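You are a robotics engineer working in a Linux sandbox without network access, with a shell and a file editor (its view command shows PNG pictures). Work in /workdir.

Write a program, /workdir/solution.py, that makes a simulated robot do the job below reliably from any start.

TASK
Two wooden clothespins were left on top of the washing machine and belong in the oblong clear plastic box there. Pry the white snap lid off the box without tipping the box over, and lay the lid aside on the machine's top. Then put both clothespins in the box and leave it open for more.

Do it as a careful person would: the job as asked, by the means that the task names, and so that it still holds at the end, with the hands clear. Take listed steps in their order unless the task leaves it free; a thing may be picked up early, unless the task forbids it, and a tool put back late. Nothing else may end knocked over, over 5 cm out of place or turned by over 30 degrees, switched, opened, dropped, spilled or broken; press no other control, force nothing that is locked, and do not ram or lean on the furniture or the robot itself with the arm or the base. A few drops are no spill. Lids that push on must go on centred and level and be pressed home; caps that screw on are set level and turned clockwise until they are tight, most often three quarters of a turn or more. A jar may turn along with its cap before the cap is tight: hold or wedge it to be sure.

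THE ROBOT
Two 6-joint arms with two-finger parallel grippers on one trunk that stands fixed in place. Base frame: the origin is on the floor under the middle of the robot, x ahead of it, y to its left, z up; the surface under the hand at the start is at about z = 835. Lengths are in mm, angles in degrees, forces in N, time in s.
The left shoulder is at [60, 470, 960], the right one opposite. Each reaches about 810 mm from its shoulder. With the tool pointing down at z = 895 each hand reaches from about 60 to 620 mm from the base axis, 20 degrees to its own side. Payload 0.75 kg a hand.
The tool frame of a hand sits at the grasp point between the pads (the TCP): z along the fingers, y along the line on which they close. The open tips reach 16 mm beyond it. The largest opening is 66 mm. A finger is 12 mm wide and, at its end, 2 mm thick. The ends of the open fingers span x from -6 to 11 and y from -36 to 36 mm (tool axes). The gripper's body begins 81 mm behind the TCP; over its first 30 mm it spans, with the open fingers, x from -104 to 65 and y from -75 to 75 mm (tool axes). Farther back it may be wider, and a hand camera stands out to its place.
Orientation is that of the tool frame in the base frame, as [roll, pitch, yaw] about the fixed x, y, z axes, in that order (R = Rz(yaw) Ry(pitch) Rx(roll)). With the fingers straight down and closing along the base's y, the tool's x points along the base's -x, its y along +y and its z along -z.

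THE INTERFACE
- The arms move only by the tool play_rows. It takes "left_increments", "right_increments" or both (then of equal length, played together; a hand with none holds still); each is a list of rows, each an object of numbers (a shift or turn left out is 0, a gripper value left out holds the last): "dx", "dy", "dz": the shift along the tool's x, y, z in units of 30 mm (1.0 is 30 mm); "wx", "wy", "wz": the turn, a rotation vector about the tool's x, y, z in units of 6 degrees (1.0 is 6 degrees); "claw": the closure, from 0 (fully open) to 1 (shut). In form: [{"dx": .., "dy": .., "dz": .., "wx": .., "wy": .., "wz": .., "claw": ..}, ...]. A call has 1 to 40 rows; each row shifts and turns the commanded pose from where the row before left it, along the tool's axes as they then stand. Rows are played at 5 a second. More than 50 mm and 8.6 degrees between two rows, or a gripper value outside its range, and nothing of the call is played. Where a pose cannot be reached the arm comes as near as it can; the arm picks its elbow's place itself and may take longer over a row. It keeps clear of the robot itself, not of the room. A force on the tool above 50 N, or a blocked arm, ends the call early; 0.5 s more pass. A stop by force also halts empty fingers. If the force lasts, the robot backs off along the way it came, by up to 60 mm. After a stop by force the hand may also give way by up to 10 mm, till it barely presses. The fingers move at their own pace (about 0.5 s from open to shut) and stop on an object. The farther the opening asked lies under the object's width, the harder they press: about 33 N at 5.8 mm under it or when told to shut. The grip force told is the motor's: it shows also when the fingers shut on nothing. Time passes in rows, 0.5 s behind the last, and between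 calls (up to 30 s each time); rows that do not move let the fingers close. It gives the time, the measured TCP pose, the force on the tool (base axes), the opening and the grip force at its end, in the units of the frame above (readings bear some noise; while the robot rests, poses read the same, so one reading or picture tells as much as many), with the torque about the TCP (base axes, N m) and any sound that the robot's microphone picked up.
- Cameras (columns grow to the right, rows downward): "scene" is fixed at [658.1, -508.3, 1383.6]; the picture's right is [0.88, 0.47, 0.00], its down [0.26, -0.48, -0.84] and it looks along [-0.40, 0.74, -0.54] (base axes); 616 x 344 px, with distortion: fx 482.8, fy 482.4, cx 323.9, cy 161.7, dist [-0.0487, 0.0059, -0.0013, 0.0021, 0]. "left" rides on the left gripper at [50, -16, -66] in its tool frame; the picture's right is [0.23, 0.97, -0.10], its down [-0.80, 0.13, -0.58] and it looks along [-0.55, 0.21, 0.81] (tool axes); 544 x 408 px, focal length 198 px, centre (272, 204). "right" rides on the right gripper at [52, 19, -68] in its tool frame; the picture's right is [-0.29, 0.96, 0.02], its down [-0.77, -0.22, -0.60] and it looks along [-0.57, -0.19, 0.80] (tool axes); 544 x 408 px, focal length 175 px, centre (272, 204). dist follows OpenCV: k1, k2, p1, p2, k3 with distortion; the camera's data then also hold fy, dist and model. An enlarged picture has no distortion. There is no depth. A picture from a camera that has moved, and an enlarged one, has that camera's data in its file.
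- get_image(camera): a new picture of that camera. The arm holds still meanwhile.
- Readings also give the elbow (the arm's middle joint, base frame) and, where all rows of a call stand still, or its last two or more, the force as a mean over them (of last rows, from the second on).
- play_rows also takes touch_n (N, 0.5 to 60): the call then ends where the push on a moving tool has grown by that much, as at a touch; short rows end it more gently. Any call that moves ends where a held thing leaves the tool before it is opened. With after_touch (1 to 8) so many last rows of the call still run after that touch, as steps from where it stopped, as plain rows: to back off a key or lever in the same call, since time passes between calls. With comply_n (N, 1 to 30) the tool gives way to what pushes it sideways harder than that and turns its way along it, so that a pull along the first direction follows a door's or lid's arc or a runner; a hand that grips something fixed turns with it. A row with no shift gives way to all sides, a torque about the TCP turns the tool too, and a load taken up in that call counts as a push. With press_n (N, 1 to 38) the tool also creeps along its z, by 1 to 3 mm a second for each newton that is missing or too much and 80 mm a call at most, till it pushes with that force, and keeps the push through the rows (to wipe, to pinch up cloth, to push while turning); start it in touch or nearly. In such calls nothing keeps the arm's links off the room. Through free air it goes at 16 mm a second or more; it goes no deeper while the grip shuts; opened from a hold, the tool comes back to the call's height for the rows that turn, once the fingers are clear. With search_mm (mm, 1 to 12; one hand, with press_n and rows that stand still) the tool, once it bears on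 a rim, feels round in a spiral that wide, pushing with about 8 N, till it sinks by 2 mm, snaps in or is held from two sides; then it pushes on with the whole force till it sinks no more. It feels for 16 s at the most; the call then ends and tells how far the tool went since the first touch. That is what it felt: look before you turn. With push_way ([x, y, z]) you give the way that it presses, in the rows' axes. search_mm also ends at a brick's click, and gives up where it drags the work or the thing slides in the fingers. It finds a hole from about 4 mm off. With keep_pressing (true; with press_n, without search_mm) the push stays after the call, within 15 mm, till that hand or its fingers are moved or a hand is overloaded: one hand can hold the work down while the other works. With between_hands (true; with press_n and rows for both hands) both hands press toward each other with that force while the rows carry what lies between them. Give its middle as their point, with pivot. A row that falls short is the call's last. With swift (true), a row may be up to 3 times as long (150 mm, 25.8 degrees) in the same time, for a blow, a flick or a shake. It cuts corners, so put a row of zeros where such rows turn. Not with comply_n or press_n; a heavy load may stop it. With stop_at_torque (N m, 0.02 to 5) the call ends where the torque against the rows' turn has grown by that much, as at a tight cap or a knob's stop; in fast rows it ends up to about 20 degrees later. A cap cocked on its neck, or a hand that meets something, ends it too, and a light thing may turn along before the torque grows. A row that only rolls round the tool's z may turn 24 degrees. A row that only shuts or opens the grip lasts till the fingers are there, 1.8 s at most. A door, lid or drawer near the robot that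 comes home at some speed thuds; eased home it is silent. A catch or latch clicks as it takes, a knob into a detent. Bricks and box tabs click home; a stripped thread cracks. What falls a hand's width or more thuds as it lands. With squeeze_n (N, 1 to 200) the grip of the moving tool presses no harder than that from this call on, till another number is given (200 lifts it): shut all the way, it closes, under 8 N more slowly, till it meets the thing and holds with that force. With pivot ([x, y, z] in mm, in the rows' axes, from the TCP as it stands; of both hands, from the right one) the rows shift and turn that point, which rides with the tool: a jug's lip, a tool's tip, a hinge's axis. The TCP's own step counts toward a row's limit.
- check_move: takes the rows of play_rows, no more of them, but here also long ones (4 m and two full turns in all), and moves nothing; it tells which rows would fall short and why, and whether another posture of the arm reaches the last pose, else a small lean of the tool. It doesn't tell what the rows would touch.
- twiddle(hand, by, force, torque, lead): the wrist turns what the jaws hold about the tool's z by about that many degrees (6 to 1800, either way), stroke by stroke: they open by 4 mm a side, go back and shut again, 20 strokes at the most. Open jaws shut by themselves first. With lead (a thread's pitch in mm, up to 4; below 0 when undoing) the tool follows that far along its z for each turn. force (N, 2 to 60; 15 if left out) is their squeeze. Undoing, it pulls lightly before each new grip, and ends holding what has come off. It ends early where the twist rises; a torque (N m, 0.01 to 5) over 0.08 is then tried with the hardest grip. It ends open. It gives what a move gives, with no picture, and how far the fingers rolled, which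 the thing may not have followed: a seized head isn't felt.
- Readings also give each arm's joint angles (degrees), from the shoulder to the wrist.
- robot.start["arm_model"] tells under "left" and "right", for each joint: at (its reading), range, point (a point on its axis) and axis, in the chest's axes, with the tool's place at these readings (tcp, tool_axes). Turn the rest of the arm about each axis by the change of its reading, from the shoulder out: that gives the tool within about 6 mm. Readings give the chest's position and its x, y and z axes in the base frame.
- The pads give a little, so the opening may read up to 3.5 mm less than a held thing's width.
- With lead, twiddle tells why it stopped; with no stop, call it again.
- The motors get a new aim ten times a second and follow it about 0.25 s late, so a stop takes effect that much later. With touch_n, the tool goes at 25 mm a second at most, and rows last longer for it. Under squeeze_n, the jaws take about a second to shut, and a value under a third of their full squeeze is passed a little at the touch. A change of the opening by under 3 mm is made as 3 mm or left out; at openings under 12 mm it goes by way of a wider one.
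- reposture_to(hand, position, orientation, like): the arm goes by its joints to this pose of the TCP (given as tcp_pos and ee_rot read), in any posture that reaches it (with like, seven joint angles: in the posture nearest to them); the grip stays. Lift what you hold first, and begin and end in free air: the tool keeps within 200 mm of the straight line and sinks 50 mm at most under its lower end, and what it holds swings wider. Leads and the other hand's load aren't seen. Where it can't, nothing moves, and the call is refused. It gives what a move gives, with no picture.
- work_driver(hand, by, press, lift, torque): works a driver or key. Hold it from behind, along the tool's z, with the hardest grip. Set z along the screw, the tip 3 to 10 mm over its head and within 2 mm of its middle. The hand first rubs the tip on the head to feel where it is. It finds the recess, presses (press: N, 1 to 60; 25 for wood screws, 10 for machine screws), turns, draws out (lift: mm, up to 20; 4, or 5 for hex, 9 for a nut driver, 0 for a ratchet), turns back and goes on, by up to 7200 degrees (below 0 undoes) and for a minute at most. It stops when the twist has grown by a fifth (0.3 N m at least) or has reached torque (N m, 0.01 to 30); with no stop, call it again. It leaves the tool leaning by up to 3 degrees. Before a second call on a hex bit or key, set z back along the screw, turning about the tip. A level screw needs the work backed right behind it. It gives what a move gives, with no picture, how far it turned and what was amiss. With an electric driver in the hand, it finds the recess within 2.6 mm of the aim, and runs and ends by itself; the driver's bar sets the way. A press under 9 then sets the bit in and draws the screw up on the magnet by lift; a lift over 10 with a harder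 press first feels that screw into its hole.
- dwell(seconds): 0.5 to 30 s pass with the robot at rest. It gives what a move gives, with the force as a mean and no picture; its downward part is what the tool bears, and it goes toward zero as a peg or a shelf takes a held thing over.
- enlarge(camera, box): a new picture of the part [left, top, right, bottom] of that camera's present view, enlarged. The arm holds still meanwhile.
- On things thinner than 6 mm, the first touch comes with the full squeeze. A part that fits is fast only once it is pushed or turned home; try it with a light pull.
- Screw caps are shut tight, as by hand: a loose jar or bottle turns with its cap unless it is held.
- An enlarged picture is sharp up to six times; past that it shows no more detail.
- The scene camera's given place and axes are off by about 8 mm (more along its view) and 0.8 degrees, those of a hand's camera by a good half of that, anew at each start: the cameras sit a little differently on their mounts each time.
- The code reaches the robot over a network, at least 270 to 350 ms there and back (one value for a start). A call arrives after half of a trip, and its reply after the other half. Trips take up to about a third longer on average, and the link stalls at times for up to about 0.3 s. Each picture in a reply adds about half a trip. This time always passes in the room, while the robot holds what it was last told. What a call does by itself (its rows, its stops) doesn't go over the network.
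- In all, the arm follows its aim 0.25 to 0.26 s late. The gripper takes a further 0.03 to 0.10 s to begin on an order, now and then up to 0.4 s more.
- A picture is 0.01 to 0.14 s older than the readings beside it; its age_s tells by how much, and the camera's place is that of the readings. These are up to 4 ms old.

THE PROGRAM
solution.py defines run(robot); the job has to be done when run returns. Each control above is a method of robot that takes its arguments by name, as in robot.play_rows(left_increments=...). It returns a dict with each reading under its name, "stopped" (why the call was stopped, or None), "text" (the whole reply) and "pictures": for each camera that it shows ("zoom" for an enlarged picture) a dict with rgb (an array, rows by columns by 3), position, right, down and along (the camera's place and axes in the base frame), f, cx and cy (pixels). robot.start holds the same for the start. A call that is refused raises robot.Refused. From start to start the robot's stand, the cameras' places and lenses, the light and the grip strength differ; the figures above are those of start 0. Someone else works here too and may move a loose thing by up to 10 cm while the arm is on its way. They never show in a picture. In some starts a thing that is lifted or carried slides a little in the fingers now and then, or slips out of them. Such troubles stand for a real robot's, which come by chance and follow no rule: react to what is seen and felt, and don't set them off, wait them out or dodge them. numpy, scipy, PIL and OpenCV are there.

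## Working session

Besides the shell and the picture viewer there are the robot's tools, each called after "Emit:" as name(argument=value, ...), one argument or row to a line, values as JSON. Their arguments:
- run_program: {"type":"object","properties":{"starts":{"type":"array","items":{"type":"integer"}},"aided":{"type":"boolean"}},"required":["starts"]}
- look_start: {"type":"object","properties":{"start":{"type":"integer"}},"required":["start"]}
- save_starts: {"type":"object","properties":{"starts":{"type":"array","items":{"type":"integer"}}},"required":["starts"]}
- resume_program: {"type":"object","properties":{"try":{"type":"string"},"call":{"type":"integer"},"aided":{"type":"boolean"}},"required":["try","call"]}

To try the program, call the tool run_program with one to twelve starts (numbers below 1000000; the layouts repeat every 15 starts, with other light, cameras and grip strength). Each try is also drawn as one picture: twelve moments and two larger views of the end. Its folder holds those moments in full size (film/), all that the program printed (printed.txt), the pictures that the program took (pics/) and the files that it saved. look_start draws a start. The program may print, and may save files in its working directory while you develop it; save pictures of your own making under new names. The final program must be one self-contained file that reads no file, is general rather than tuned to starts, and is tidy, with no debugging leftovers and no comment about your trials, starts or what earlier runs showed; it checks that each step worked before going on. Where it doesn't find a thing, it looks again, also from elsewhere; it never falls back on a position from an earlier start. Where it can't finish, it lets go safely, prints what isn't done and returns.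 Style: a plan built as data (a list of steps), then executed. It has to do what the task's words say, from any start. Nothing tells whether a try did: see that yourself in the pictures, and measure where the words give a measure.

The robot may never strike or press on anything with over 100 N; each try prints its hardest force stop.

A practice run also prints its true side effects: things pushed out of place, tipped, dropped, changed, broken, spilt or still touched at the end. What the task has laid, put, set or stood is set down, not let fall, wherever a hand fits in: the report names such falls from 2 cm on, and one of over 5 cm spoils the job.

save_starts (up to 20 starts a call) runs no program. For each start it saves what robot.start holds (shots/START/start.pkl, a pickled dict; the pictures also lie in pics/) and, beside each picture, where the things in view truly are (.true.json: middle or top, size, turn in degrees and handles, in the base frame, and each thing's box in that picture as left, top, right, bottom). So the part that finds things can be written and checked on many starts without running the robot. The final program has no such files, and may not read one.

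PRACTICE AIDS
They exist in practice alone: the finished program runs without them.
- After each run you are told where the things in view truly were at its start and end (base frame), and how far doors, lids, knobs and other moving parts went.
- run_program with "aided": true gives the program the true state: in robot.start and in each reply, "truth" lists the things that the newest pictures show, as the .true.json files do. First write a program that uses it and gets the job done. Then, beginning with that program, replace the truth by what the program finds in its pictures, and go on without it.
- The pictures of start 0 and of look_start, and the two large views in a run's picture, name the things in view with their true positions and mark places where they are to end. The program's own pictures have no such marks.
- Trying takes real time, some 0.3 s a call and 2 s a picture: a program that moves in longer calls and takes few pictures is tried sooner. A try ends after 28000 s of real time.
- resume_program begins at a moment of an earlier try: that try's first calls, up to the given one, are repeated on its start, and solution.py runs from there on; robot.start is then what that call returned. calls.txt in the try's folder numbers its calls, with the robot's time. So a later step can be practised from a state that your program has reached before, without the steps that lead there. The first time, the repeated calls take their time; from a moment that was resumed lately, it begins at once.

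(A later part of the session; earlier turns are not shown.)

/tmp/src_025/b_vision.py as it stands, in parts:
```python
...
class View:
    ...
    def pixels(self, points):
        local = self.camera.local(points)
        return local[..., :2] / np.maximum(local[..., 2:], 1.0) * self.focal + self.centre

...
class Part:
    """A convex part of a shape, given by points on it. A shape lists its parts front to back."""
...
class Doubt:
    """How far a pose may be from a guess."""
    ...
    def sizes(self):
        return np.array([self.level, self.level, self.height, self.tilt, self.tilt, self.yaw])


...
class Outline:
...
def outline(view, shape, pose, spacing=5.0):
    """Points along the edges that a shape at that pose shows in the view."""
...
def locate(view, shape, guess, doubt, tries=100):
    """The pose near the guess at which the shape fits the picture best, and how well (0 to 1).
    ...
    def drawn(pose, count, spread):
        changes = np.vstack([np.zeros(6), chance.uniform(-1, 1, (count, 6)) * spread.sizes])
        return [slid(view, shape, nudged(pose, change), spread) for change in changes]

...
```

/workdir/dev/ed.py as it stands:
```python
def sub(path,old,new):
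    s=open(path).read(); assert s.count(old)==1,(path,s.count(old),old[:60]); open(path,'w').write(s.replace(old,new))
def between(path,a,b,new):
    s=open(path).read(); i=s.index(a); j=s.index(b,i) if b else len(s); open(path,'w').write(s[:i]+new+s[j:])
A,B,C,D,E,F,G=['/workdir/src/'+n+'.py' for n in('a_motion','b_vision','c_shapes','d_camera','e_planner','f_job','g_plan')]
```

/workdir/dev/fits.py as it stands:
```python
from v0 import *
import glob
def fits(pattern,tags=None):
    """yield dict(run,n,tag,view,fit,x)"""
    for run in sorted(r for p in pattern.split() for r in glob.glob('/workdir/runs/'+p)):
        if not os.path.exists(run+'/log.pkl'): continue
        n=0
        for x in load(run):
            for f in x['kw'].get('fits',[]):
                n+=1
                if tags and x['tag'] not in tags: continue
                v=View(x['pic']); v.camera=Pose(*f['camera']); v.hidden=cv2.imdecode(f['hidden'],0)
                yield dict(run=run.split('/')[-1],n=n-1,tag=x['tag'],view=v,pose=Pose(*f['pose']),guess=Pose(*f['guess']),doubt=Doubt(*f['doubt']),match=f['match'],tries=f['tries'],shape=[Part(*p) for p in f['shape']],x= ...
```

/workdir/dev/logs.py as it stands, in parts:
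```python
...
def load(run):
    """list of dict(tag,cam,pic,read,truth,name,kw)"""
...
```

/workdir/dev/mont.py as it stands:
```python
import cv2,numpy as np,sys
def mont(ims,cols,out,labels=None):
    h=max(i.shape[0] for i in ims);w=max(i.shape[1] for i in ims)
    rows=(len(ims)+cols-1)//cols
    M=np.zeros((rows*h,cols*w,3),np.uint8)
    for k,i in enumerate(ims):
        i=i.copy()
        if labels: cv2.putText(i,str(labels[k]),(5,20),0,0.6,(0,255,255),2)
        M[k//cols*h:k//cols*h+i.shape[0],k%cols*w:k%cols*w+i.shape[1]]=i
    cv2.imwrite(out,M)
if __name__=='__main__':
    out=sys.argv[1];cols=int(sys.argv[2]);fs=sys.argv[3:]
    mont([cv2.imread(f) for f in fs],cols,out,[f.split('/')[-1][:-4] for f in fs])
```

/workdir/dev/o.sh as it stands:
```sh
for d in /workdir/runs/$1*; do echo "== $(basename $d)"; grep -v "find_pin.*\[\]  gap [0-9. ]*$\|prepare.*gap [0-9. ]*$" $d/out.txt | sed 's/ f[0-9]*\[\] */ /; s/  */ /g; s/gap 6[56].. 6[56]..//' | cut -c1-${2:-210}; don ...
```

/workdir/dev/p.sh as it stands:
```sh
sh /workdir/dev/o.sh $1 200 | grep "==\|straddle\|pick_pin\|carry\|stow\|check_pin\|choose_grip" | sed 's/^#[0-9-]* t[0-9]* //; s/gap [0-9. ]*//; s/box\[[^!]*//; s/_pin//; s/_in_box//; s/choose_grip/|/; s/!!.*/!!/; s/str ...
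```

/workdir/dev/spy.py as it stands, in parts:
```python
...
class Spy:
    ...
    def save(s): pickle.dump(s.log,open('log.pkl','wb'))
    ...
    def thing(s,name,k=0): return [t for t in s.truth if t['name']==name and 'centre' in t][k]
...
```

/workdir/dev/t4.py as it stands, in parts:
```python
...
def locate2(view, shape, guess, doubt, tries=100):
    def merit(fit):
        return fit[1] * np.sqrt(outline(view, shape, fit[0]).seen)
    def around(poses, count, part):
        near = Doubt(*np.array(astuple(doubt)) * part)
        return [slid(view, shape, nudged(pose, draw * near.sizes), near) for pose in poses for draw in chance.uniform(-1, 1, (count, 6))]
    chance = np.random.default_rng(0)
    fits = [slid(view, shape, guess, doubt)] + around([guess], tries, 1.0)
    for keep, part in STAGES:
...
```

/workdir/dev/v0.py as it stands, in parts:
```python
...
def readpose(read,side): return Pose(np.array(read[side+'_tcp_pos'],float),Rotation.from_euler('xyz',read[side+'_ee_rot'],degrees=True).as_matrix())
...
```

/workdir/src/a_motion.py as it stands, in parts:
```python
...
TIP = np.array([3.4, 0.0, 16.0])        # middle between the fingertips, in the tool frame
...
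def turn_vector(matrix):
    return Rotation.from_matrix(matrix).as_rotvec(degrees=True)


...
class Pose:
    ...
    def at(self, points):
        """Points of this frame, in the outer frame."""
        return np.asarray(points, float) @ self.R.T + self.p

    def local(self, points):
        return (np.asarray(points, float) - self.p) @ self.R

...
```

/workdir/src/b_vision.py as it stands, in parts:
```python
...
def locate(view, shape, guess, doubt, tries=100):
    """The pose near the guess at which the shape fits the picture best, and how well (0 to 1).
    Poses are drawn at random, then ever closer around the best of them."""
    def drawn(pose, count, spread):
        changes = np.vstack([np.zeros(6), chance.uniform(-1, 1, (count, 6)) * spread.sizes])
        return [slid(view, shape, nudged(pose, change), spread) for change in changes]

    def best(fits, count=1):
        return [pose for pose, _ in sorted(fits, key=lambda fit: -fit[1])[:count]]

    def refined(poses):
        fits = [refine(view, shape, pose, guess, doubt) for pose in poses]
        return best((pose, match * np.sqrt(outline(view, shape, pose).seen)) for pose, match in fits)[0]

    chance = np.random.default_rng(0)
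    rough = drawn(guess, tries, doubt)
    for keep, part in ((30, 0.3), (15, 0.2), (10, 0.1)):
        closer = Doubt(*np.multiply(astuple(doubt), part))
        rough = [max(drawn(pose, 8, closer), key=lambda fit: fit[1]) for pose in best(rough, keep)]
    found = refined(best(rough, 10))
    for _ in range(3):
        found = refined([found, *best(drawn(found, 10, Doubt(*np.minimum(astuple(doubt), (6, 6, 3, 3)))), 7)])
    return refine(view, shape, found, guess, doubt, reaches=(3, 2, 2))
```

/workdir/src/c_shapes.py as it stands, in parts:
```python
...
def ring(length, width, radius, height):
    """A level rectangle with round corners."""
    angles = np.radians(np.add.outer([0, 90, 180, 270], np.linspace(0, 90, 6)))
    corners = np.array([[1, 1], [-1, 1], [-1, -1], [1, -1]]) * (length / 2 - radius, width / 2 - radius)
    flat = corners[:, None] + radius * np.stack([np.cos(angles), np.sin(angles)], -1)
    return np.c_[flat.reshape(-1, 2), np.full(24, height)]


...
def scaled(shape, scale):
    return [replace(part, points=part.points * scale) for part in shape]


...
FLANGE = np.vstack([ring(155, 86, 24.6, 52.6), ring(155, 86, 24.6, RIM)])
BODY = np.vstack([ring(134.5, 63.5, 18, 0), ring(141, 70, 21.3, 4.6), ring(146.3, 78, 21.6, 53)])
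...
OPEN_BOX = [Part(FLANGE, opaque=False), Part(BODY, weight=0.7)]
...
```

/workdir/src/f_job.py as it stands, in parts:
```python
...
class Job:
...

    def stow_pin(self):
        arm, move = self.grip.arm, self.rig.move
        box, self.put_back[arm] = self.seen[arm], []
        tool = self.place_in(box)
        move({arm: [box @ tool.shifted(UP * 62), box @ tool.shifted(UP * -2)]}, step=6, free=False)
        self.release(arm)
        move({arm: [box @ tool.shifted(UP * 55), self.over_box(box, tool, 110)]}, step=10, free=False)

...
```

```bash
cd /workdir; sh dev/p.sh 028; ls runs/028_start119/pics | tail -6; python dev/mont.py /tmp/a.png 3 runs/028_start119/fit2[1-5].jpg $(ls runs/028_start119/pics/*.png | tail -4 | sed -n '1p;4p')
```

```text
== 028_start113 | left 80 30 0 6 f14[100, 84, 104] =2.13 pick overh=19.0 carry f17[0.52, 0.52] stow check wood_=0.67 | left 80 30 0 6 f21[103, 108] =3.0 pick overh=21.0 carry f23[0.56] !! | left 80 30 0 6 f26[103, 106] =3.0 pick overh=21.0 carry f28[0.54, 0.55] stow check wood_=0.91 
== 028_start114 | left 64 30 0 9 f16[109, 103] =-9.0 pick overh=19.0 carry f18[0.72, 0.69] stow check wood_=1.01 | left 72 30 0 8 f25[95, 92, 105] =-13.0 =-2.1 pick overh=16.0 carry f28[0.66, 0.74] stow check wood_=2.1 
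== 028_start115 | left 48 30 0 22 f14[126, 133] =0.99 pick overh=32.0 carry f16[0.52, 0.56] stow check wood_=0.93 | left 48 30 1 22 f20[91, 89] =-9.0 pick overh=13.0 carry f22[0.55, 0.58] stow check wood_=1.8 
== 028_start116 | left 57 30 0 11 f14[116, 124] =4.0 pick overh=25.0 carry f16[0.74, 0.71] stow check wood_=0.8 | left 57 30 0 11 f20[110, 115] =2.0 pick overh=24.0 carry f22[0.71, 0.71] stow check wood_=0.95 
== 028_start117 | left 48 30 0 15 f14[96, 99] =6.0 pick overh=22.0 carry f16[0.39] !! | left 48 30 0 15 f19[95, 99] =5.0 pick overh=22.0 carry f21[0.42, 0.4, 0.45] stow check wood_=0.91 | left 48 30 1 15 f26[148, 147, 118] =30.0 =-1.9 pick overh=20.0 carry f29[0.44, 0.45] stow check wood_=1.96 
== 028_start118 | left 48 30 0 15 f16[103] !! | left 48 30 0 13 f20[103, 111] =1.62 pick overh=23.0 carry f22[0.72, 0.66] stow check wood_=0.9 | left 52 30 0 12 f27[108, 112] =2.88 pick overh=23.0 carry f29[0.69, 0.65] stow check wood_=1.31 
== 028_start119 | left 48 30 0 15 f14[109, 116] =-0.22 pick overh=25.0 carry f16[0.66, 0.62] stow check wood_=0.79 | left 48 30 0 15 f20[87, 85] =-10.0 pick overh=37.0 carry f22[0.64, 0.58] stow check wood_=1.12 
== 028_start120 | left 80 30 0 5 f14[106, 110] =-1.24 pick overh=23.0 carry f16[0.61, 0.57] stow check wood_=0.66 | left 80 30 0 5 f20[106, 111] =-0.64 pick overh=21.0 carry f22[0.62, 0.64] stow check wood_=0.91 
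== 028_start122 | right 80 16 16 6 f14[107, 111, 113, 100] =10.0 =-2.0 pick !! | right 48 30 1 12 f20[102, 104] =2.49 pick overh=27.0 carry f22[0.77, 0.76] stow check wood_=1.03 | right 72 16 14 7 f27[110, 111, 101] =8.0 =-1.8 pick overh=39.0 carry f30[0.79, 0.72] stow check wood_=1.88 
== 028_start123 | right 88 16 9 7 f19[105] !! | right 88 30 0 6 f22[102, 102] =-3.0 pick overh=23.0 carry f24[0.53, 0.51] stow check wood_=0.88 | right 64 16 8 9 f28[104, 107] =1.84 pick overh=40.0 carry f30[0.76, 0.73] stow check wood_=1.12 
101_zoom.json
101_zoom.png
103_zoom.json
103_zoom.png
110_zoom.json
110_zoom.png
```

View /tmp/a.png

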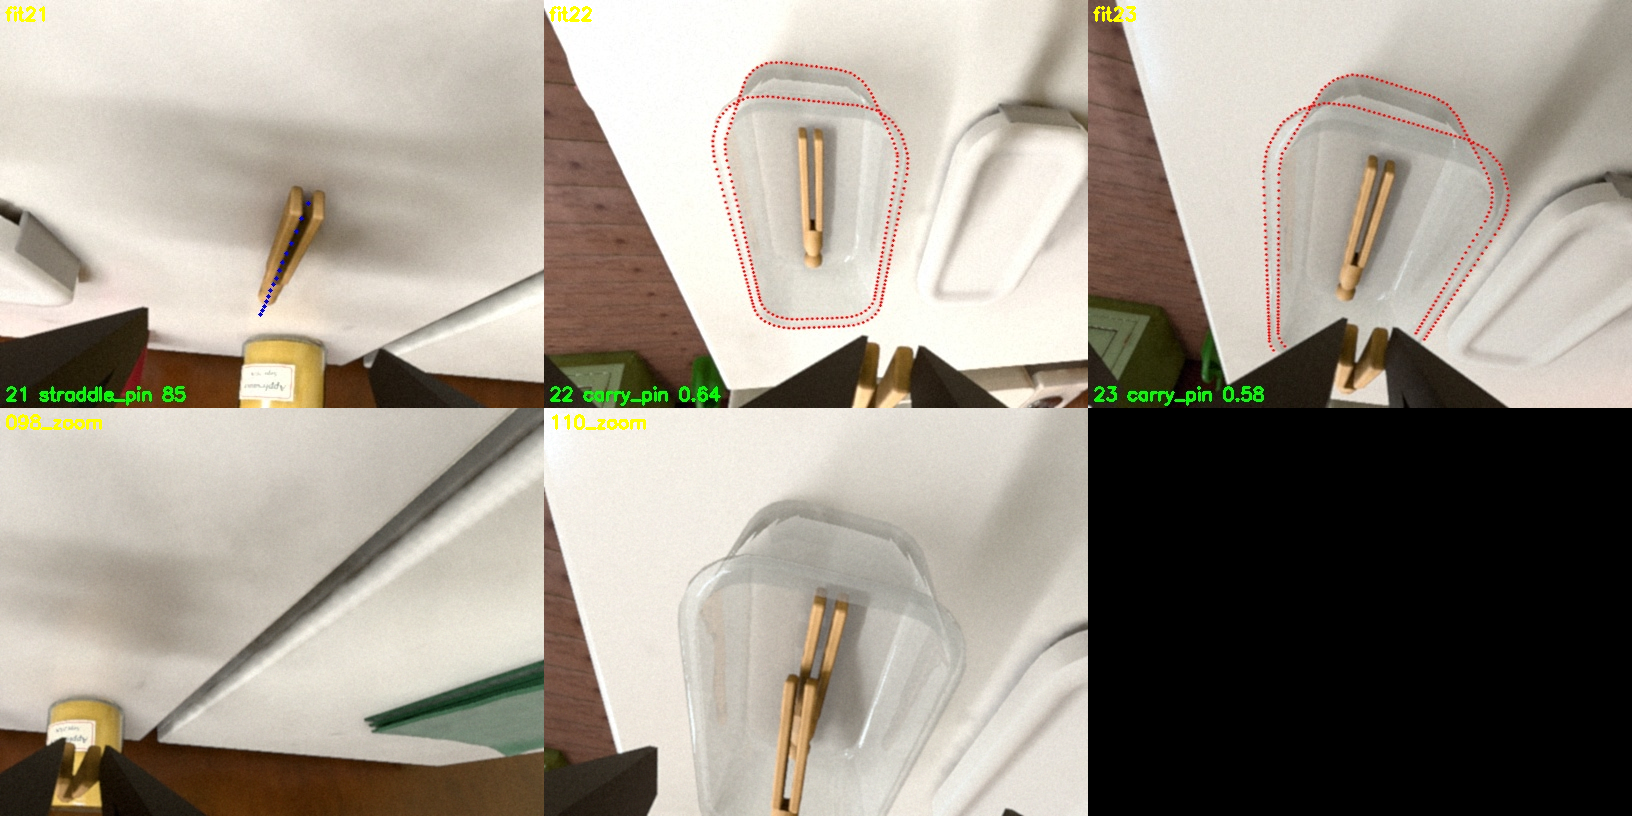

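```bash
cd /workdir; python dev/mont.py /tmp/a.png 3 runs/028_start113/fit{17,23,28}.jpg runs/028_start117/fit{16,22,26}.jpg; cd dev; cat > t_c.py <<'EOF'
from fits import *
import sys
last=None
for f in fits(sys.argv[1],['carry_pin']):
    g=f['guess']; d=g.local(f['pose'].p); r=turn_vector(g.R.T@f['pose'].R)
    print(('\n'+f['run'][-3:] if f['run']!=last else ''),f"{f['n']}:{f['match']:.2f} s{outline(f['view'],f['shape'],f['pose']).seen:.2f}",np.round(d).astype(int),np.round(r).astype(int) if f['doubt'].level>30 else '',end=' |'); last=f['run']
EOF
python t_c.py '028* 027*' | sed 's/  */ /g'
```

```text
104 16:0.70 s0.91 [19 9 7] [3 0 5] | 17:0.64 s0.80 [ 1 -2 -2] | 23:0.66 s0.90 [19 9 6] [4 0 5] | 24:0.66 s0.77 [ 1 -3 -1] |
107 17:0.72 s0.54 [ 5 -12 10] [-2 2 0] | 18:0.71 s0.68 [2 1 3] | 34:0.79 s0.68 [ 3 -7 9] [-1 2 0] | 35:0.71 s0.77 [3 0 2] |
109 16:0.68 s0.66 [ 2 -8 -8] [1 0 3] | 17:0.67 s0.64 [-1 -1 1] | 26:0.66 s0.65 [ 3 -9 -7] [1 0 3] | 27:0.66 s0.65 [-1 -1 1] |
110 17:0.69 s0.54 [-32 0 4] [-3 -1 1] | 18:0.65 s0.70 [1 4 2] | 24:0.69 s0.61 [-32 -1 7] [-3 2 1] | 25:0.62 s0.72 [ 2 4 -2] |
111 16:0.66 s0.70 [-2 -8 -1] [0 2 0] | 17:0.64 s0.76 [ 2 -1 -2] | 25:0.65 s0.71 [-11 -11 6] [-1 2 0] | 26:0.63 s0.75 [ 3 0 -1] |
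112 16:0.65 s0.76 [22 -4 -9] [-2 -3 1] | 17:0.65 s0.72 [-3 1 6] | 22:0.66 s0.72 [21 -4 -9] [-2 -3 1] | 23:0.66 s0.68 [-3 0 3] |
113 17:0.52 s0.64 [ 2 -11 1] [-2 0 -4] | 18:0.52 s0.66 [5 1 1] | 23:0.56 s0.60 [-19 -8 -50] [ 0 3 -3] | 28:0.54 s0.62 [ 0 -13 9] [-2 -4 -4] | 29:0.55 s0.65 [ 0 -1 4] |
114 18:0.72 s0.76 [-2 13 -9] [ 1 -3 -3] | 19:0.69 s0.70 [-1 -5 -5] | 28:0.66 s0.62 [-6 -4 -6] [ 5 -1 -1] | 29:0.74 s0.66 [ 5 -3 8] |
115 16:0.52 s0.88 [ 0 6 14] [0 2 0] | 17:0.56 s0.78 [ 1 -2 -2] | 22:0.55 s0.83 [-1 10 11] [ 1 3 -1] | 23:0.58 s0.79 [ 4 -5 5] |
116 16:0.74 s0.78 [ 6 -13 8] [-1 2 -1] | 17:0.71 s0.75 [ 2 0 -1] | 22:0.71 s0.75 [ 5 -13 9] [-1 2 -1] | 23:0.71 s0.75 [ 2 -1 -1] |
117 16:0.39 s0.80 [ 2 -6 -18] [ 0 -3 -1] | 21:0.42 s0.78 [ 0 -11 -19] [-5 -3 -2] | 22:0.40 s0.69 [ 8 10 24] | 23:0.45 s0.70 [ 2 -4 1] | 29:0.44 s0.72 [15 -6 3] [-4 -3 -2] | 30:0.45 s0.65 [-6 4 4] |
118 22:0.72 s0.82 [14 13 -4] [-1 -2 -3] | 23:0.66 s0.73 [-4 -1 2] | 29:0.69 s0.77 [ 9 11 -8] [-1 -2 -3] | 30:0.65 s0.72 [-4 -1 2] |
119 16:0.66 s0.99 [25 15 -5] [4 0 4] | 17:0.62 s0.78 [ 0 -4 -1] | 22:0.64 s1.00 [22 15 -5] [ 5 -1 4] | 23:0.58 s0.80 [ 2 -3 -1] |
120 16:0.61 s0.55 [ -2 9 -28] [ 2 -1 -4] | 17:0.57 s0.62 [ 3 -2 12] | 22:0.62 s0.60 [ -5 6 -12] [ 2 2 -4] | 23:0.64 s0.66 [2 0 2] |
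122 22:0.77 s0.84 [ -2 -12 -33] [-1 3 1] | 23:0.76 s0.78 [6 1 2] | 30:0.79 s0.69 [ 6 -12 -24] [-1 3 1] | 31:0.72 s0.71 [ 6 2 -1] |
123 24:0.53 s0.55 [-16 -1 -14] [ 0 -1 -4] | 25:0.51 s0.65 [0 2 0] | 30:0.76 s0.53 [-17 4 -14] [ 0 1 -3] | 31:0.73 s0.55 [ 3 1 -4] |
```

View /tmp/a.png

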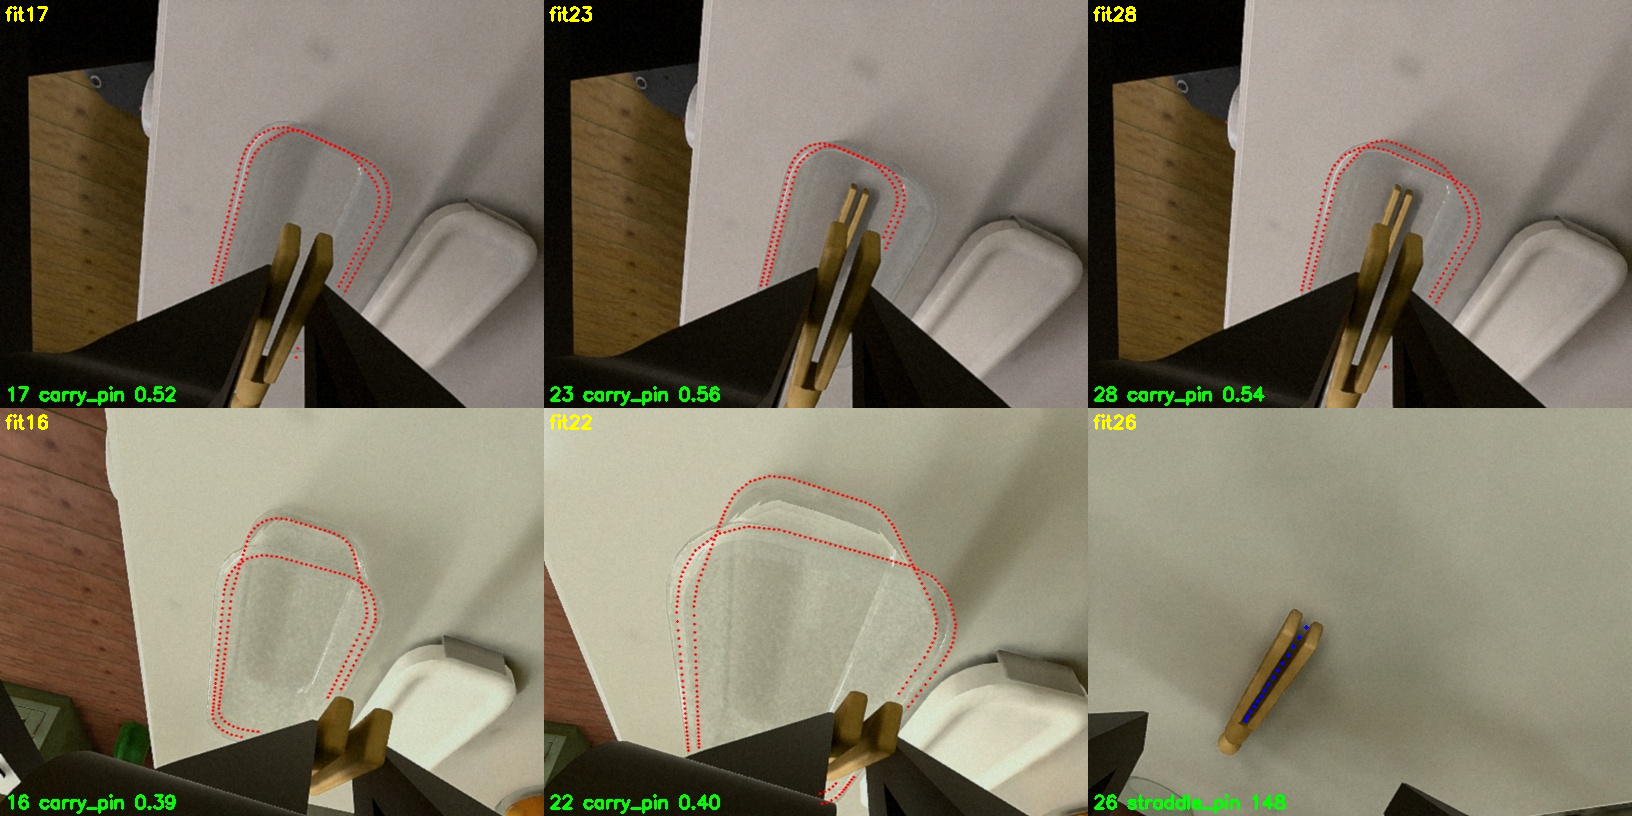

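```bash
cd /workdir/dev; cat > t_rings.py <<'EOF'
from fits import *
ds=np.arange(-4,22,0.5); zs=np.arange(-2,64,1.5)
acc=np.zeros((3,len(zs),len(ds))); n=0
F=[f for f in fits('023* 025* 026* 027* 028*',['carry_pin','stow_pin']) if f['match']>0.63]
print(len(F))
for f in F[::2]:
    v=f['view']; s=np.ptp(f['shape'][0].points[:,0])/155
    for i,z in enumerate(zs):
        for j,d in enumerate(ds):
            l=outline(v,[Part(ring(155-2*d,86-2*d,24.6-0.6*d,z)*s)],f['pose'],8)
            if len(l.points)<5: continue
            g=cv2.remap(v.slopes,l.pixels[None].astype(np.float32),None,cv2.INTER_LINEAR)[0]
            r=(g*l.normals).sum(1); sq=(np.abs(r)/(np.linalg.norm(g,axis=1)+1e-6))**8
            c=r**2/(r**2+1)*sq
            acc[0,i,j]+=c.mean(); acc[1,i,j]+=(c*(r>0)).mean(); acc[2,i,j]+=(c*(r<0)).mean()
    n+=1
acc/=n; np.save('/tmp/acc.npy',acc); print(acc.max((1,2)))
ims=[]
for a in acc:
    im=cv2.applyColorMap(cv2.resize(np.clip(a[::-1]/0.55*255,0,255).astype(np.uint8),None,fx=8,fy=12,interpolation=cv2.INTER_NEAREST),cv2.COLORMAP_JET)
    for d in range(0,22,4): cv2.putText(im,str(d),(int((d+4)*16),15),0,0.4,(255,255,255),1)
    for z in range(0,64,10): cv2.putText(im,str(z),(0,int((zs[-1]-z)*8+10)),0,0.4,(255,255,255),1)
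    ims.append(im)
cv2.imwrite('/tmp/a.png',np.hstack(ims))
EOF
time python t_rings.py
```

```text
93
[0.7 0.5 0.4]
real	0m24.120s
user	0m23.924s
sys	0m0.316s
```

View /tmp/a.png

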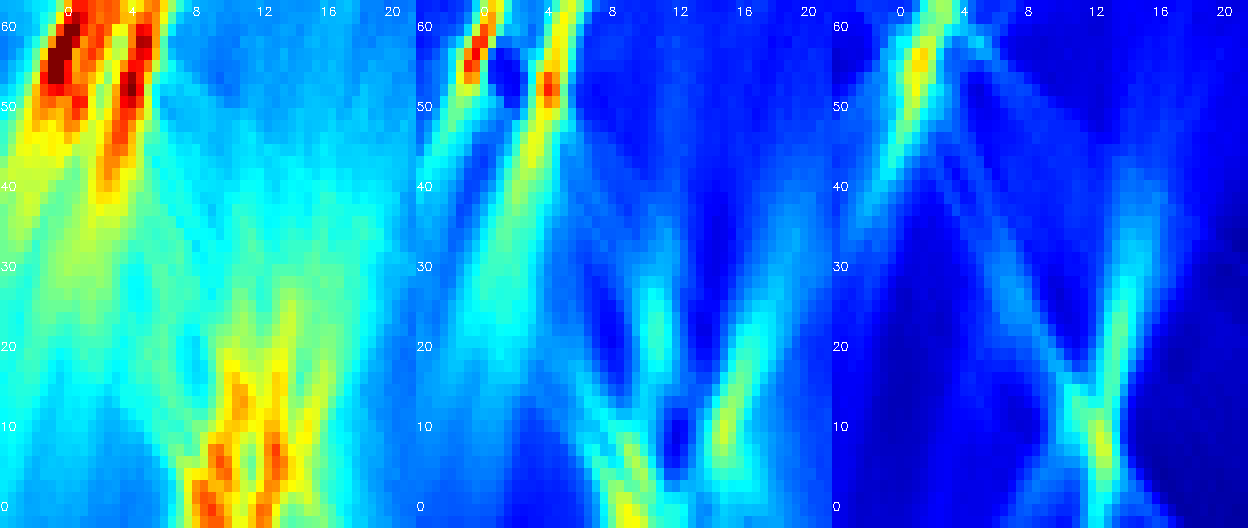

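```bash
cd /workdir/dev; cat > t_var.py <<'EOF'
from fits import *
import multiprocessing as mp
cv2.setNumThreads(1)
R=lambda d,z: ring(155-2*d,86-2*d,24.6-0.6*d,z)
P=lambda pts,w=1,dark=False: Part(pts,w,dark,False)
V={'A':OPEN_BOX,
   'B':[P(FLANGE),P(BODY,.7),P(R(12.8,6),.6)],
   'C':[P(FLANGE),P(R(4.2,52.5),.7),P(R(9.2,3),.5),P(R(12.8,6),.5)],
   'D':[P(FLANGE,1,True),P(BODY,.7,True),P(R(12.8,6),.6)],
   'E':[P(FLANGE,1,True),P(R(1.2,55),.5),P(BODY,.7,True),P(R(12.8,6),.6)]}
F=[f for f in fits('025_start101 026_start101 028_start113 028_start115 028_start117 028_start120 028_start123 028_start114',['carry_pin','stow_pin'])]
def job(a):
    k,i=a; f=F[i]; s=np.ptp(f['shape'][0].points[:,0])/155
    p,m=locate(f['view'],scaled(V[k],s),f['guess'],Doubt(45,30,8,6),900)
    return astuple(p),m
if __name__=='__main__':
    res={}
    with mp.Pool(2) as pool:
        for k in sys.argv[1]:
            res[k]=pool.map(job,[(k,i) for i in range(len(F))])
    pickle.dump(res,open('/tmp/var.pkl','wb'))
    for i,f in enumerate(F):
        print(f['run'][1:3]+f['run'][-4:],f['n'],' | '.join('%s %d %d %d %.2f'%(k,*(res[k][i][0][0]-(0,0,800)),res[k][i][1]) for k in res))
EOF
time OMP_NUM_THREADS=1 python t_var.py ABCDE
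```

```text
25t101 16 A 452 -59 54 0.57 | B 451 -60 52 0.52 | C 451 -61 52 0.43 | D 451 -61 52 0.40 | E 451 -61 51 0.38
25t101 17 A 452 -61 53 0.54 | B 451 -62 52 0.54 | C 450 -60 54 0.48 | D 450 -63 53 0.42 | E 450 -63 54 0.40
25t101 22 A 435 -56 17 0.54 | B 452 -70 52 0.51 | C 449 -72 49 0.41 | D 435 -68 17 0.40 | E 435 -68 17 0.35
25t101 27 A 432 -49 18 0.56 | B 451 -67 53 0.51 | C 449 -67 52 0.46 | D 431 -57 17 0.42 | E 432 -70 18 0.34
25t101 33 A 434 -56 17 0.55 | B 452 -71 52 0.50 | C 450 -78 47 0.38 | D 434 -68 17 0.42 | E 434 -68 17 0.37
25t101 38 A 415 -66 47 0.62 | B 419 -69 54 0.65 | C 415 -70 51 0.56 | D 419 -68 53 0.55 | E 416 -66 50 0.49
25t101 44 A 425 -82 56 0.50 | B 425 -80 55 0.46 | C 415 -94 35 0.38 | D 409 -94 20 0.35 | E 428 -82 58 0.38
25t101 45 A 424 -82 56 0.49 | B 419 -80 54 0.49 | C 419 -80 54 0.48 | D 418 -82 51 0.40 | E 418 -84 49 0.37
26t101 16 A 451 -61 52 0.56 | B 451 -62 52 0.54 | C 451 -61 52 0.46 | D 451 -62 52 0.45 | E 451 -63 51 0.43
26t101 17 A 450 -62 52 0.58 | B 451 -63 52 0.54 | C 451 -63 53 0.50 | D 451 -61 55 0.47 | E 451 -61 55 0.44
26t101 22 A 451 -71 48 0.55 | B 452 -65 53 0.53 | C 450 -68 46 0.47 | D 452 -63 55 0.44 | E 452 -67 51 0.43
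26t101 23 A 452 -68 55 0.55 | B 451 -65 52 0.55 | C 451 -66 53 0.52 | D 451 -66 52 0.47 | E 451 -66 53 0.44
28t113 17 A 406 41 48 0.52 | B 408 48 44 0.48 | C 404 47 47 0.46 | D 407 48 55 0.38 | E 408 48 50 0.44
28t113 18 A 404 45 49 0.52 | B 404 45 49 0.47 | C 403 45 49 0.42 | D 403 46 51 0.41 | E 403 47 52 0.39
28t113 23 A 402 26 -12 0.56 | B 404 45 45 0.51 | C 395 31 7 0.48 | D 400 34 4 0.37 | E 407 46 50 0.43
28t113 28 A 404 45 46 0.54 | B 402 29 -18 0.53 | C 395 32 7 0.48 | D 387 22 -12 0.45 | E 407 46 49 0.42
28t113 29 A 404 45 50 0.55 | B 405 45 49 0.50 | C 405 45 49 0.45 | D 405 48 53 0.44 | E 405 47 52 0.42
28t114 18 A 430 -48 53 0.72 | B 430 -48 53 0.67 | C 430 -46 53 0.64 | D 430 -50 50 0.59 | E 430 -51 48 0.58
28t114 19 A 435 -49 48 0.69 | B 435 -49 49 0.68 | C 435 -47 47 0.67 | D 435 -48 51 0.59 | E 435 -48 51 0.55
28t114 28 A 430 -50 41 0.66 | B 429 -48 47 0.63 | C 433 -54 30 0.57 | D 432 -52 35 0.50 | E 429 -46 55 0.52
28t114 29 A 434 -45 51 0.70 | B 434 -46 49 0.71 | C 434 -45 48 0.68 | D 434 -46 47 0.63 | E 434 -46 47 0.55
28t115 16 A 448 -107 56 0.52 | B 447 -107 56 0.48 | C 447 -109 53 0.47 | D 447 -106 56 0.35 | E 447 -112 50 0.36
28t115 17 A 450 -106 54 0.56 | B 450 -106 54 0.49 | C 450 -105 54 0.42 | D 450 -106 54 0.45 | E 450 -106 54 0.41
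28t115 22 A 440 -109 49 0.55 | B 440 -110 48 0.53 | C 440 -110 49 0.50 | D 440 -110 48 0.43 | E 440 -111 47 0.42
28t115 23 A 445 -105 53 0.58 | B 444 -106 51 0.52 | C 445 -104 50 0.49 | D 445 -105 53 0.46 | E 445 -105 53 0.42
28t117 16 A 486 -70 20 0.39 | B 486 -58 36 0.41 | C 486 -57 37 0.39 | D 486 -56 38 0.31 | E 487 -60 34 0.32
28t117 21 A 490 -71 18 0.42 | B 486 -58 36 0.40 | C 486 -62 29 0.33 | D 485 -56 38 0.29 | E 487 -61 34 0.30
28t117 22 A 472 -91 0 0.35 | B 479 -66 42 0.43 | C 480 -64 40 0.38 | D 479 -66 42 0.36 | E 479 -66 42 0.34
28t117 23 A 482 -63 43 0.46 | B 483 -64 40 0.45 | C 487 -68 30 0.37 | D 483 -64 41 0.39 | E 486 -67 31 0.32
28t117 29 A 487 -59 40 0.44 | B 486 -59 39 0.42 | C 487 -58 35 0.39 | D 488 -61 32 0.32 | E 488 -63 34 0.34
28t117 30 A 483 -66 44 0.44 | B 484 -67 40 0.48 | C 484 -65 40 0.40 | D 484 -67 40 0.39 | E 484 -67 40 0.37
28t120 16 A 412 -12 33 0.61 | B 414 -12 31 0.59 | C 414 -8 44 0.59 | D 414 -9 40 0.48 | E 414 -9 40 0.50
28t120 17 A 414 -9 45 0.58 | B 415 -7 44 0.56 | C 414 -8 38 0.52 | D 415 -7 40 0.49 | E 415 -10 43 0.46
28t120 22 A 413 -12 43 0.62 | B 415 -11 43 0.62 | C 415 -9 45 0.62 | D 415 -10 40 0.47 | E 415 -10 40 0.49
28t120 23 A 414 -10 45 0.64 | B 415 -10 45 0.60 | C 414 -8 44 0.54 | D 415 -8 41 0.52 | E 415 -11 43 0.50
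28t123 24 A 436 -180 51 0.53 | B 435 -182 54 0.64 | C 434 -182 49 0.55 | D 435 -182 54 0.61 | E 435 -182 54 0.61
28t123 25 A 434 -180 51 0.51 | B 435 -180 51 0.56 | C 434 -180 51 0.52 | D 435 -180 53 0.49 | E 435 -180 56 0.46
28t123 30 A 431 -181 51 0.76 | B 431 -180 49 0.70 | C 430 -182 47 0.67 | D 431 -182 50 0.63 | E 431 -182 50 0.63
28t123 31 A 431 -178 48 0.73 | B 431 -178 47 0.73 | C 431 -177 47 0.68 | D 432 -178 50 0.65 | E 431 -180 53 0.60
real	5m41.606s
user	11m5.232s
sys	0m0.414s
```

```bash
cd /workdir/dev; cat > e5.py <<'EOF'
from ed import *
sub(B,'''    def best(fits, count=1):
        return [pose for pose, _ in sorted(fits, key=lambda fit: -fit[1])[:count]]
''','''    def merit(fit):
        beyond = np.maximum(np.abs(fit[0].p - guess.p) / doubt.sizes[:3] - 1, 0)
        return fit[1] / (1 + 0.3 * beyond @ beyond)

    def best(fits, count=1):
        return [pose for pose, _ in sorted(fits, key=merit, reverse=True)[:count]]
''')
sub(B,'''max(drawn(pose, 8, closer), key=lambda fit: fit[1])''','''max(drawn(pose, 8, closer), key=merit)''')
EOF
python e5.py; cat > t_var2.py <<'EOF'
from t_var import *
G=[f for f in fits('026* 027*',['find_open_box']) if len(f['shape'])==2 and f['cam']=='scene' and f['n']<22]
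H=[f for f in fits('028_start113 028_start117',['carry_pin'])]
O=[f for f in fits('027_start11* 028_start11[3-7]',['close_in','pry','lift_lid','prepare_hands'])]
def j2(a):
    k,i=a; f=G[i]; s=np.ptp(f['shape'][0].points[:,0])/155
    p,m=locate(f['view'],scaled(V[k],s),f['guess'],f['doubt'],f['tries']); b=thing(f['x']['truth'],'food box')
    return '%s %d %d %d %.2f'%(k,*(p.p-[*b['centre'][:2],b['foot_top_z'][0]]),m)
def j3(i):
    f=H[i]; s=np.ptp(f['shape'][0].points[:,0])/155
    p,m=locate(f['view'],scaled(V['B'],s),f['guess'],Doubt(45,30,8,6),900); return '%d %d %d %.2f'%(*(p.p-(0,0,800)),m)
def j4(i):
    f=O[i]; p,m=locate(f['view'],f['shape'],f['guess'],f['doubt'],f['tries']); return f['run'][-3:],f['tag'],round(float(np.linalg.norm(p.p-f['pose'].p)),1),round(m-f['match'],2)
with mp.Pool(2) as pool:
    r=[pool.map(j2,[(k,i) for i in range(len(G))]) for k in 'AB']
    for f,a,b in zip(G,*r): print(f['run'][-3:],a,'|',b)
    print(pool.map(j3,range(len(H))))
    print(len(O),[x for x in pool.map(j4,range(len(O))) if x[2]>1])
EOF
time OMP_NUM_THREADS=1 python t_var2.py
```

```text
101 A 21 -38 -21 0.62 | B 16 -21 -11 0.57
101 A 16 -21 -11 0.65 | B 15 -19 -9 0.60
103 A 2 -18 5 0.78 | B 2 -18 5 0.66
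103 A 2 -18 6 0.77 | B 2 -18 5 0.66
104 A 2 -4 -16 0.63 | B 2 -4 -16 0.55
104 A 2 -4 -16 0.64 | B 2 -4 -16 0.55
104 A 2 -4 -16 0.63 | B 2 -4 -16 0.55
107 A -5 -8 -17 0.68 | B -5 -8 -17 0.59
108 A -18 -12 -19 0.61 | B -17 -10 -18 0.54
104 A 4 -13 -6 0.60 | B 4 -13 -6 0.52
104 A 5 -14 -6 0.62 | B 5 -14 -7 0.55
107 A -5 -9 -18 0.67 | B -5 -9 -18 0.58
107 A -5 -9 -18 0.67 | B -5 -9 -18 0.58
109 A -7 0 0 0.68 | B -7 0 0 0.62
109 A -7 0 0 0.67 | B -7 0 -1 0.63
110 A 4 15 -5 0.64 | B 4 14 -5 0.56
110 A 4 14 -4 0.65 | B 4 14 -4 0.58
111 A -8 -4 4 0.73 | B -8 -4 4 0.67
111 A -11 2 -7 0.74 | B -11 3 -8 0.69
112 A 3 -12 -6 0.71 | B 3 -12 -5 0.67
112 A 2 -13 -6 0.69 | B 2 -13 -6 0.67
['408 48 44 0.48', '404 45 49 0.47', '404 45 45 0.51', '391 26 0 0.57', '405 45 49 0.50', '486 -58 36 0.41', '486 -58 36 0.40', '479 -66 42 0.43', '483 -64 40 0.45', '486 -59 39 0.42', '484 -67 40 0.48']
72 [('111', 'lift_lid', 24.1, 0.05), ('111', 'lift_lid', 11.0, -0.07), ('112', 'lift_lid', 1.2, -0.0), ('114', 'lift_lid', 5.6, 0.02)]
real	1m45.996s
user	3m13.581s
sys	0m1.398s
```

```bash
cd /workdir/dev; cat > t_h.py <<'EOF'
from fits import *
rows=[]
for run in sorted(glob.glob('/workdir/runs/02[678]_start*')):
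    L=pickle.load(open(run+'/log.pkl','rb')); tab={}; z=None; cs=[]
    for name,kw,tag,d in L:
        if tag=='close_in' and kw.get('fits') and kw['fits'][-1]['doubt'][0]==15:
            sg=1 if kw['camera']=='left' else -1; tab[kw['camera']]=Pose(*kw['fits'][-1]['pose']).at([100*sg,0,0])[2]
        if tag=='straddle_pin' and name=='play_rows':
            for side in('left','right'):
                if 24<d[side+'_finger_gap']<45:
                    p=readpose(d,side); z=min(p.at(TIP+(0,s*d[side+'_finger_gap']/2,0))[2] for s in(1,-1))-2.5; dip=np.degrees(np.arcsin(-p.R[2,2]))
        if tag=='carry_pin' and kw.get('fits'): cs.append(kw['fits'][-1]); side_=kw['camera']
        if tag=='stow_pin' and cs:
            b=cs[-1]['pose'][0][2]; g=[c for c in cs if c['doubt'][0]>30][-1]['guess'][0][2]
            rows.append((int(run[-3:]),side_=='left',dip,b-g,b-z,b-tab[side_])); cs=[]
R=np.array(rows); print(' ; '.join('%d %d %d: %d %d %d'%r for r in rows)); print(R[:,3:].mean(0),R[:,3:].std(0),np.abs(R[:,3:]).max(0))
for w in(.3,.5,.7): e=R[:,4]*w+R[:,3]*(1-w); e2=R[:,4]*w+R[:,5]*(1-w); print(w,e.mean(),e.std(),np.abs(e).max(),'|',e2.mean(),e2.std(),np.abs(e2).max())
EOF
python t_h.py
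```

```text
101 1 42: 20 -3 0 ; 101 1 47: 10 -1 0 ; 103 1 46: -12 -5 -5 ; 103 1 47: -12 -9 -5 ; 104 1 55: 15 2 -11 ; 107 0 65: 11 -3 0 ; 107 0 56: 9 -2 -1 ; 108 0 80: 15 0 -3 ; 108 0 66: 14 -2 -5 ; 104 1 46: 4 -10 -11 ; 104 1 51: 5 0 -11 ; 107 0 66: 12 -3 0 ; 107 0 48: 10 -11 -2 ; 109 1 71: -6 -6 -6 ; 109 1 70: -6 -4 -7 ; 110 1 62: 5 -1 7 ; 110 1 63: 4 -1 7 ; 111 1 51: -3 -2 4 ; 111 1 56: 5 -2 0 ; 112 1 63: -2 -3 -5 ; 112 1 63: -5 -11 -7 ; 113 1 79: 2 -2 0 ; 113 1 79: 13 -2 1 ; 114 1 62: -13 -9 -18 ; 114 1 71: 1 -4 -17 ; 115 1 46: 11 -1 0 ; 115 1 46: 15 10 -1 ; 116 1 56: 7 -1 1 ; 116 1 56: 8 0 1 ; 117 1 47: 5 4 10 ; 117 1 47: 6 -17 11 ; 118 1 47: -2 -7 -5 ; 118 1 50: -6 -8 -5 ; 119 1 47: -6 -9 -9 ; 119 1 47: -6 1 -9 ; 120 1 79: -15 0 -6 ; 120 1 79: -10 0 -5 ; 122 0 46: -31 0 -1 ; 122 0 57: -25 -1 0 ; 123 0 87: -14 0 -3 ; 123 0 61: -18 -5 -7
[ 0.5 -3.3 -3.1] [12.   4.9  6.5] [32.  17.3 18.6]
0.3 -0.6883729987546727 8.7811486006767 22.506731717855985 | -3.1825182250563313 5.004596767685601 15.81077407461829
0.5 -1.4484946258234406 6.868627835750658 16.199557556709976 | -3.230026930324626 4.375191186636898 13.943371859712045
0.7 -2.208616252892208 5.386296756567506 12.088585884746852 | -3.277535635592919 4.204976498776198 12.075969644805799
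```

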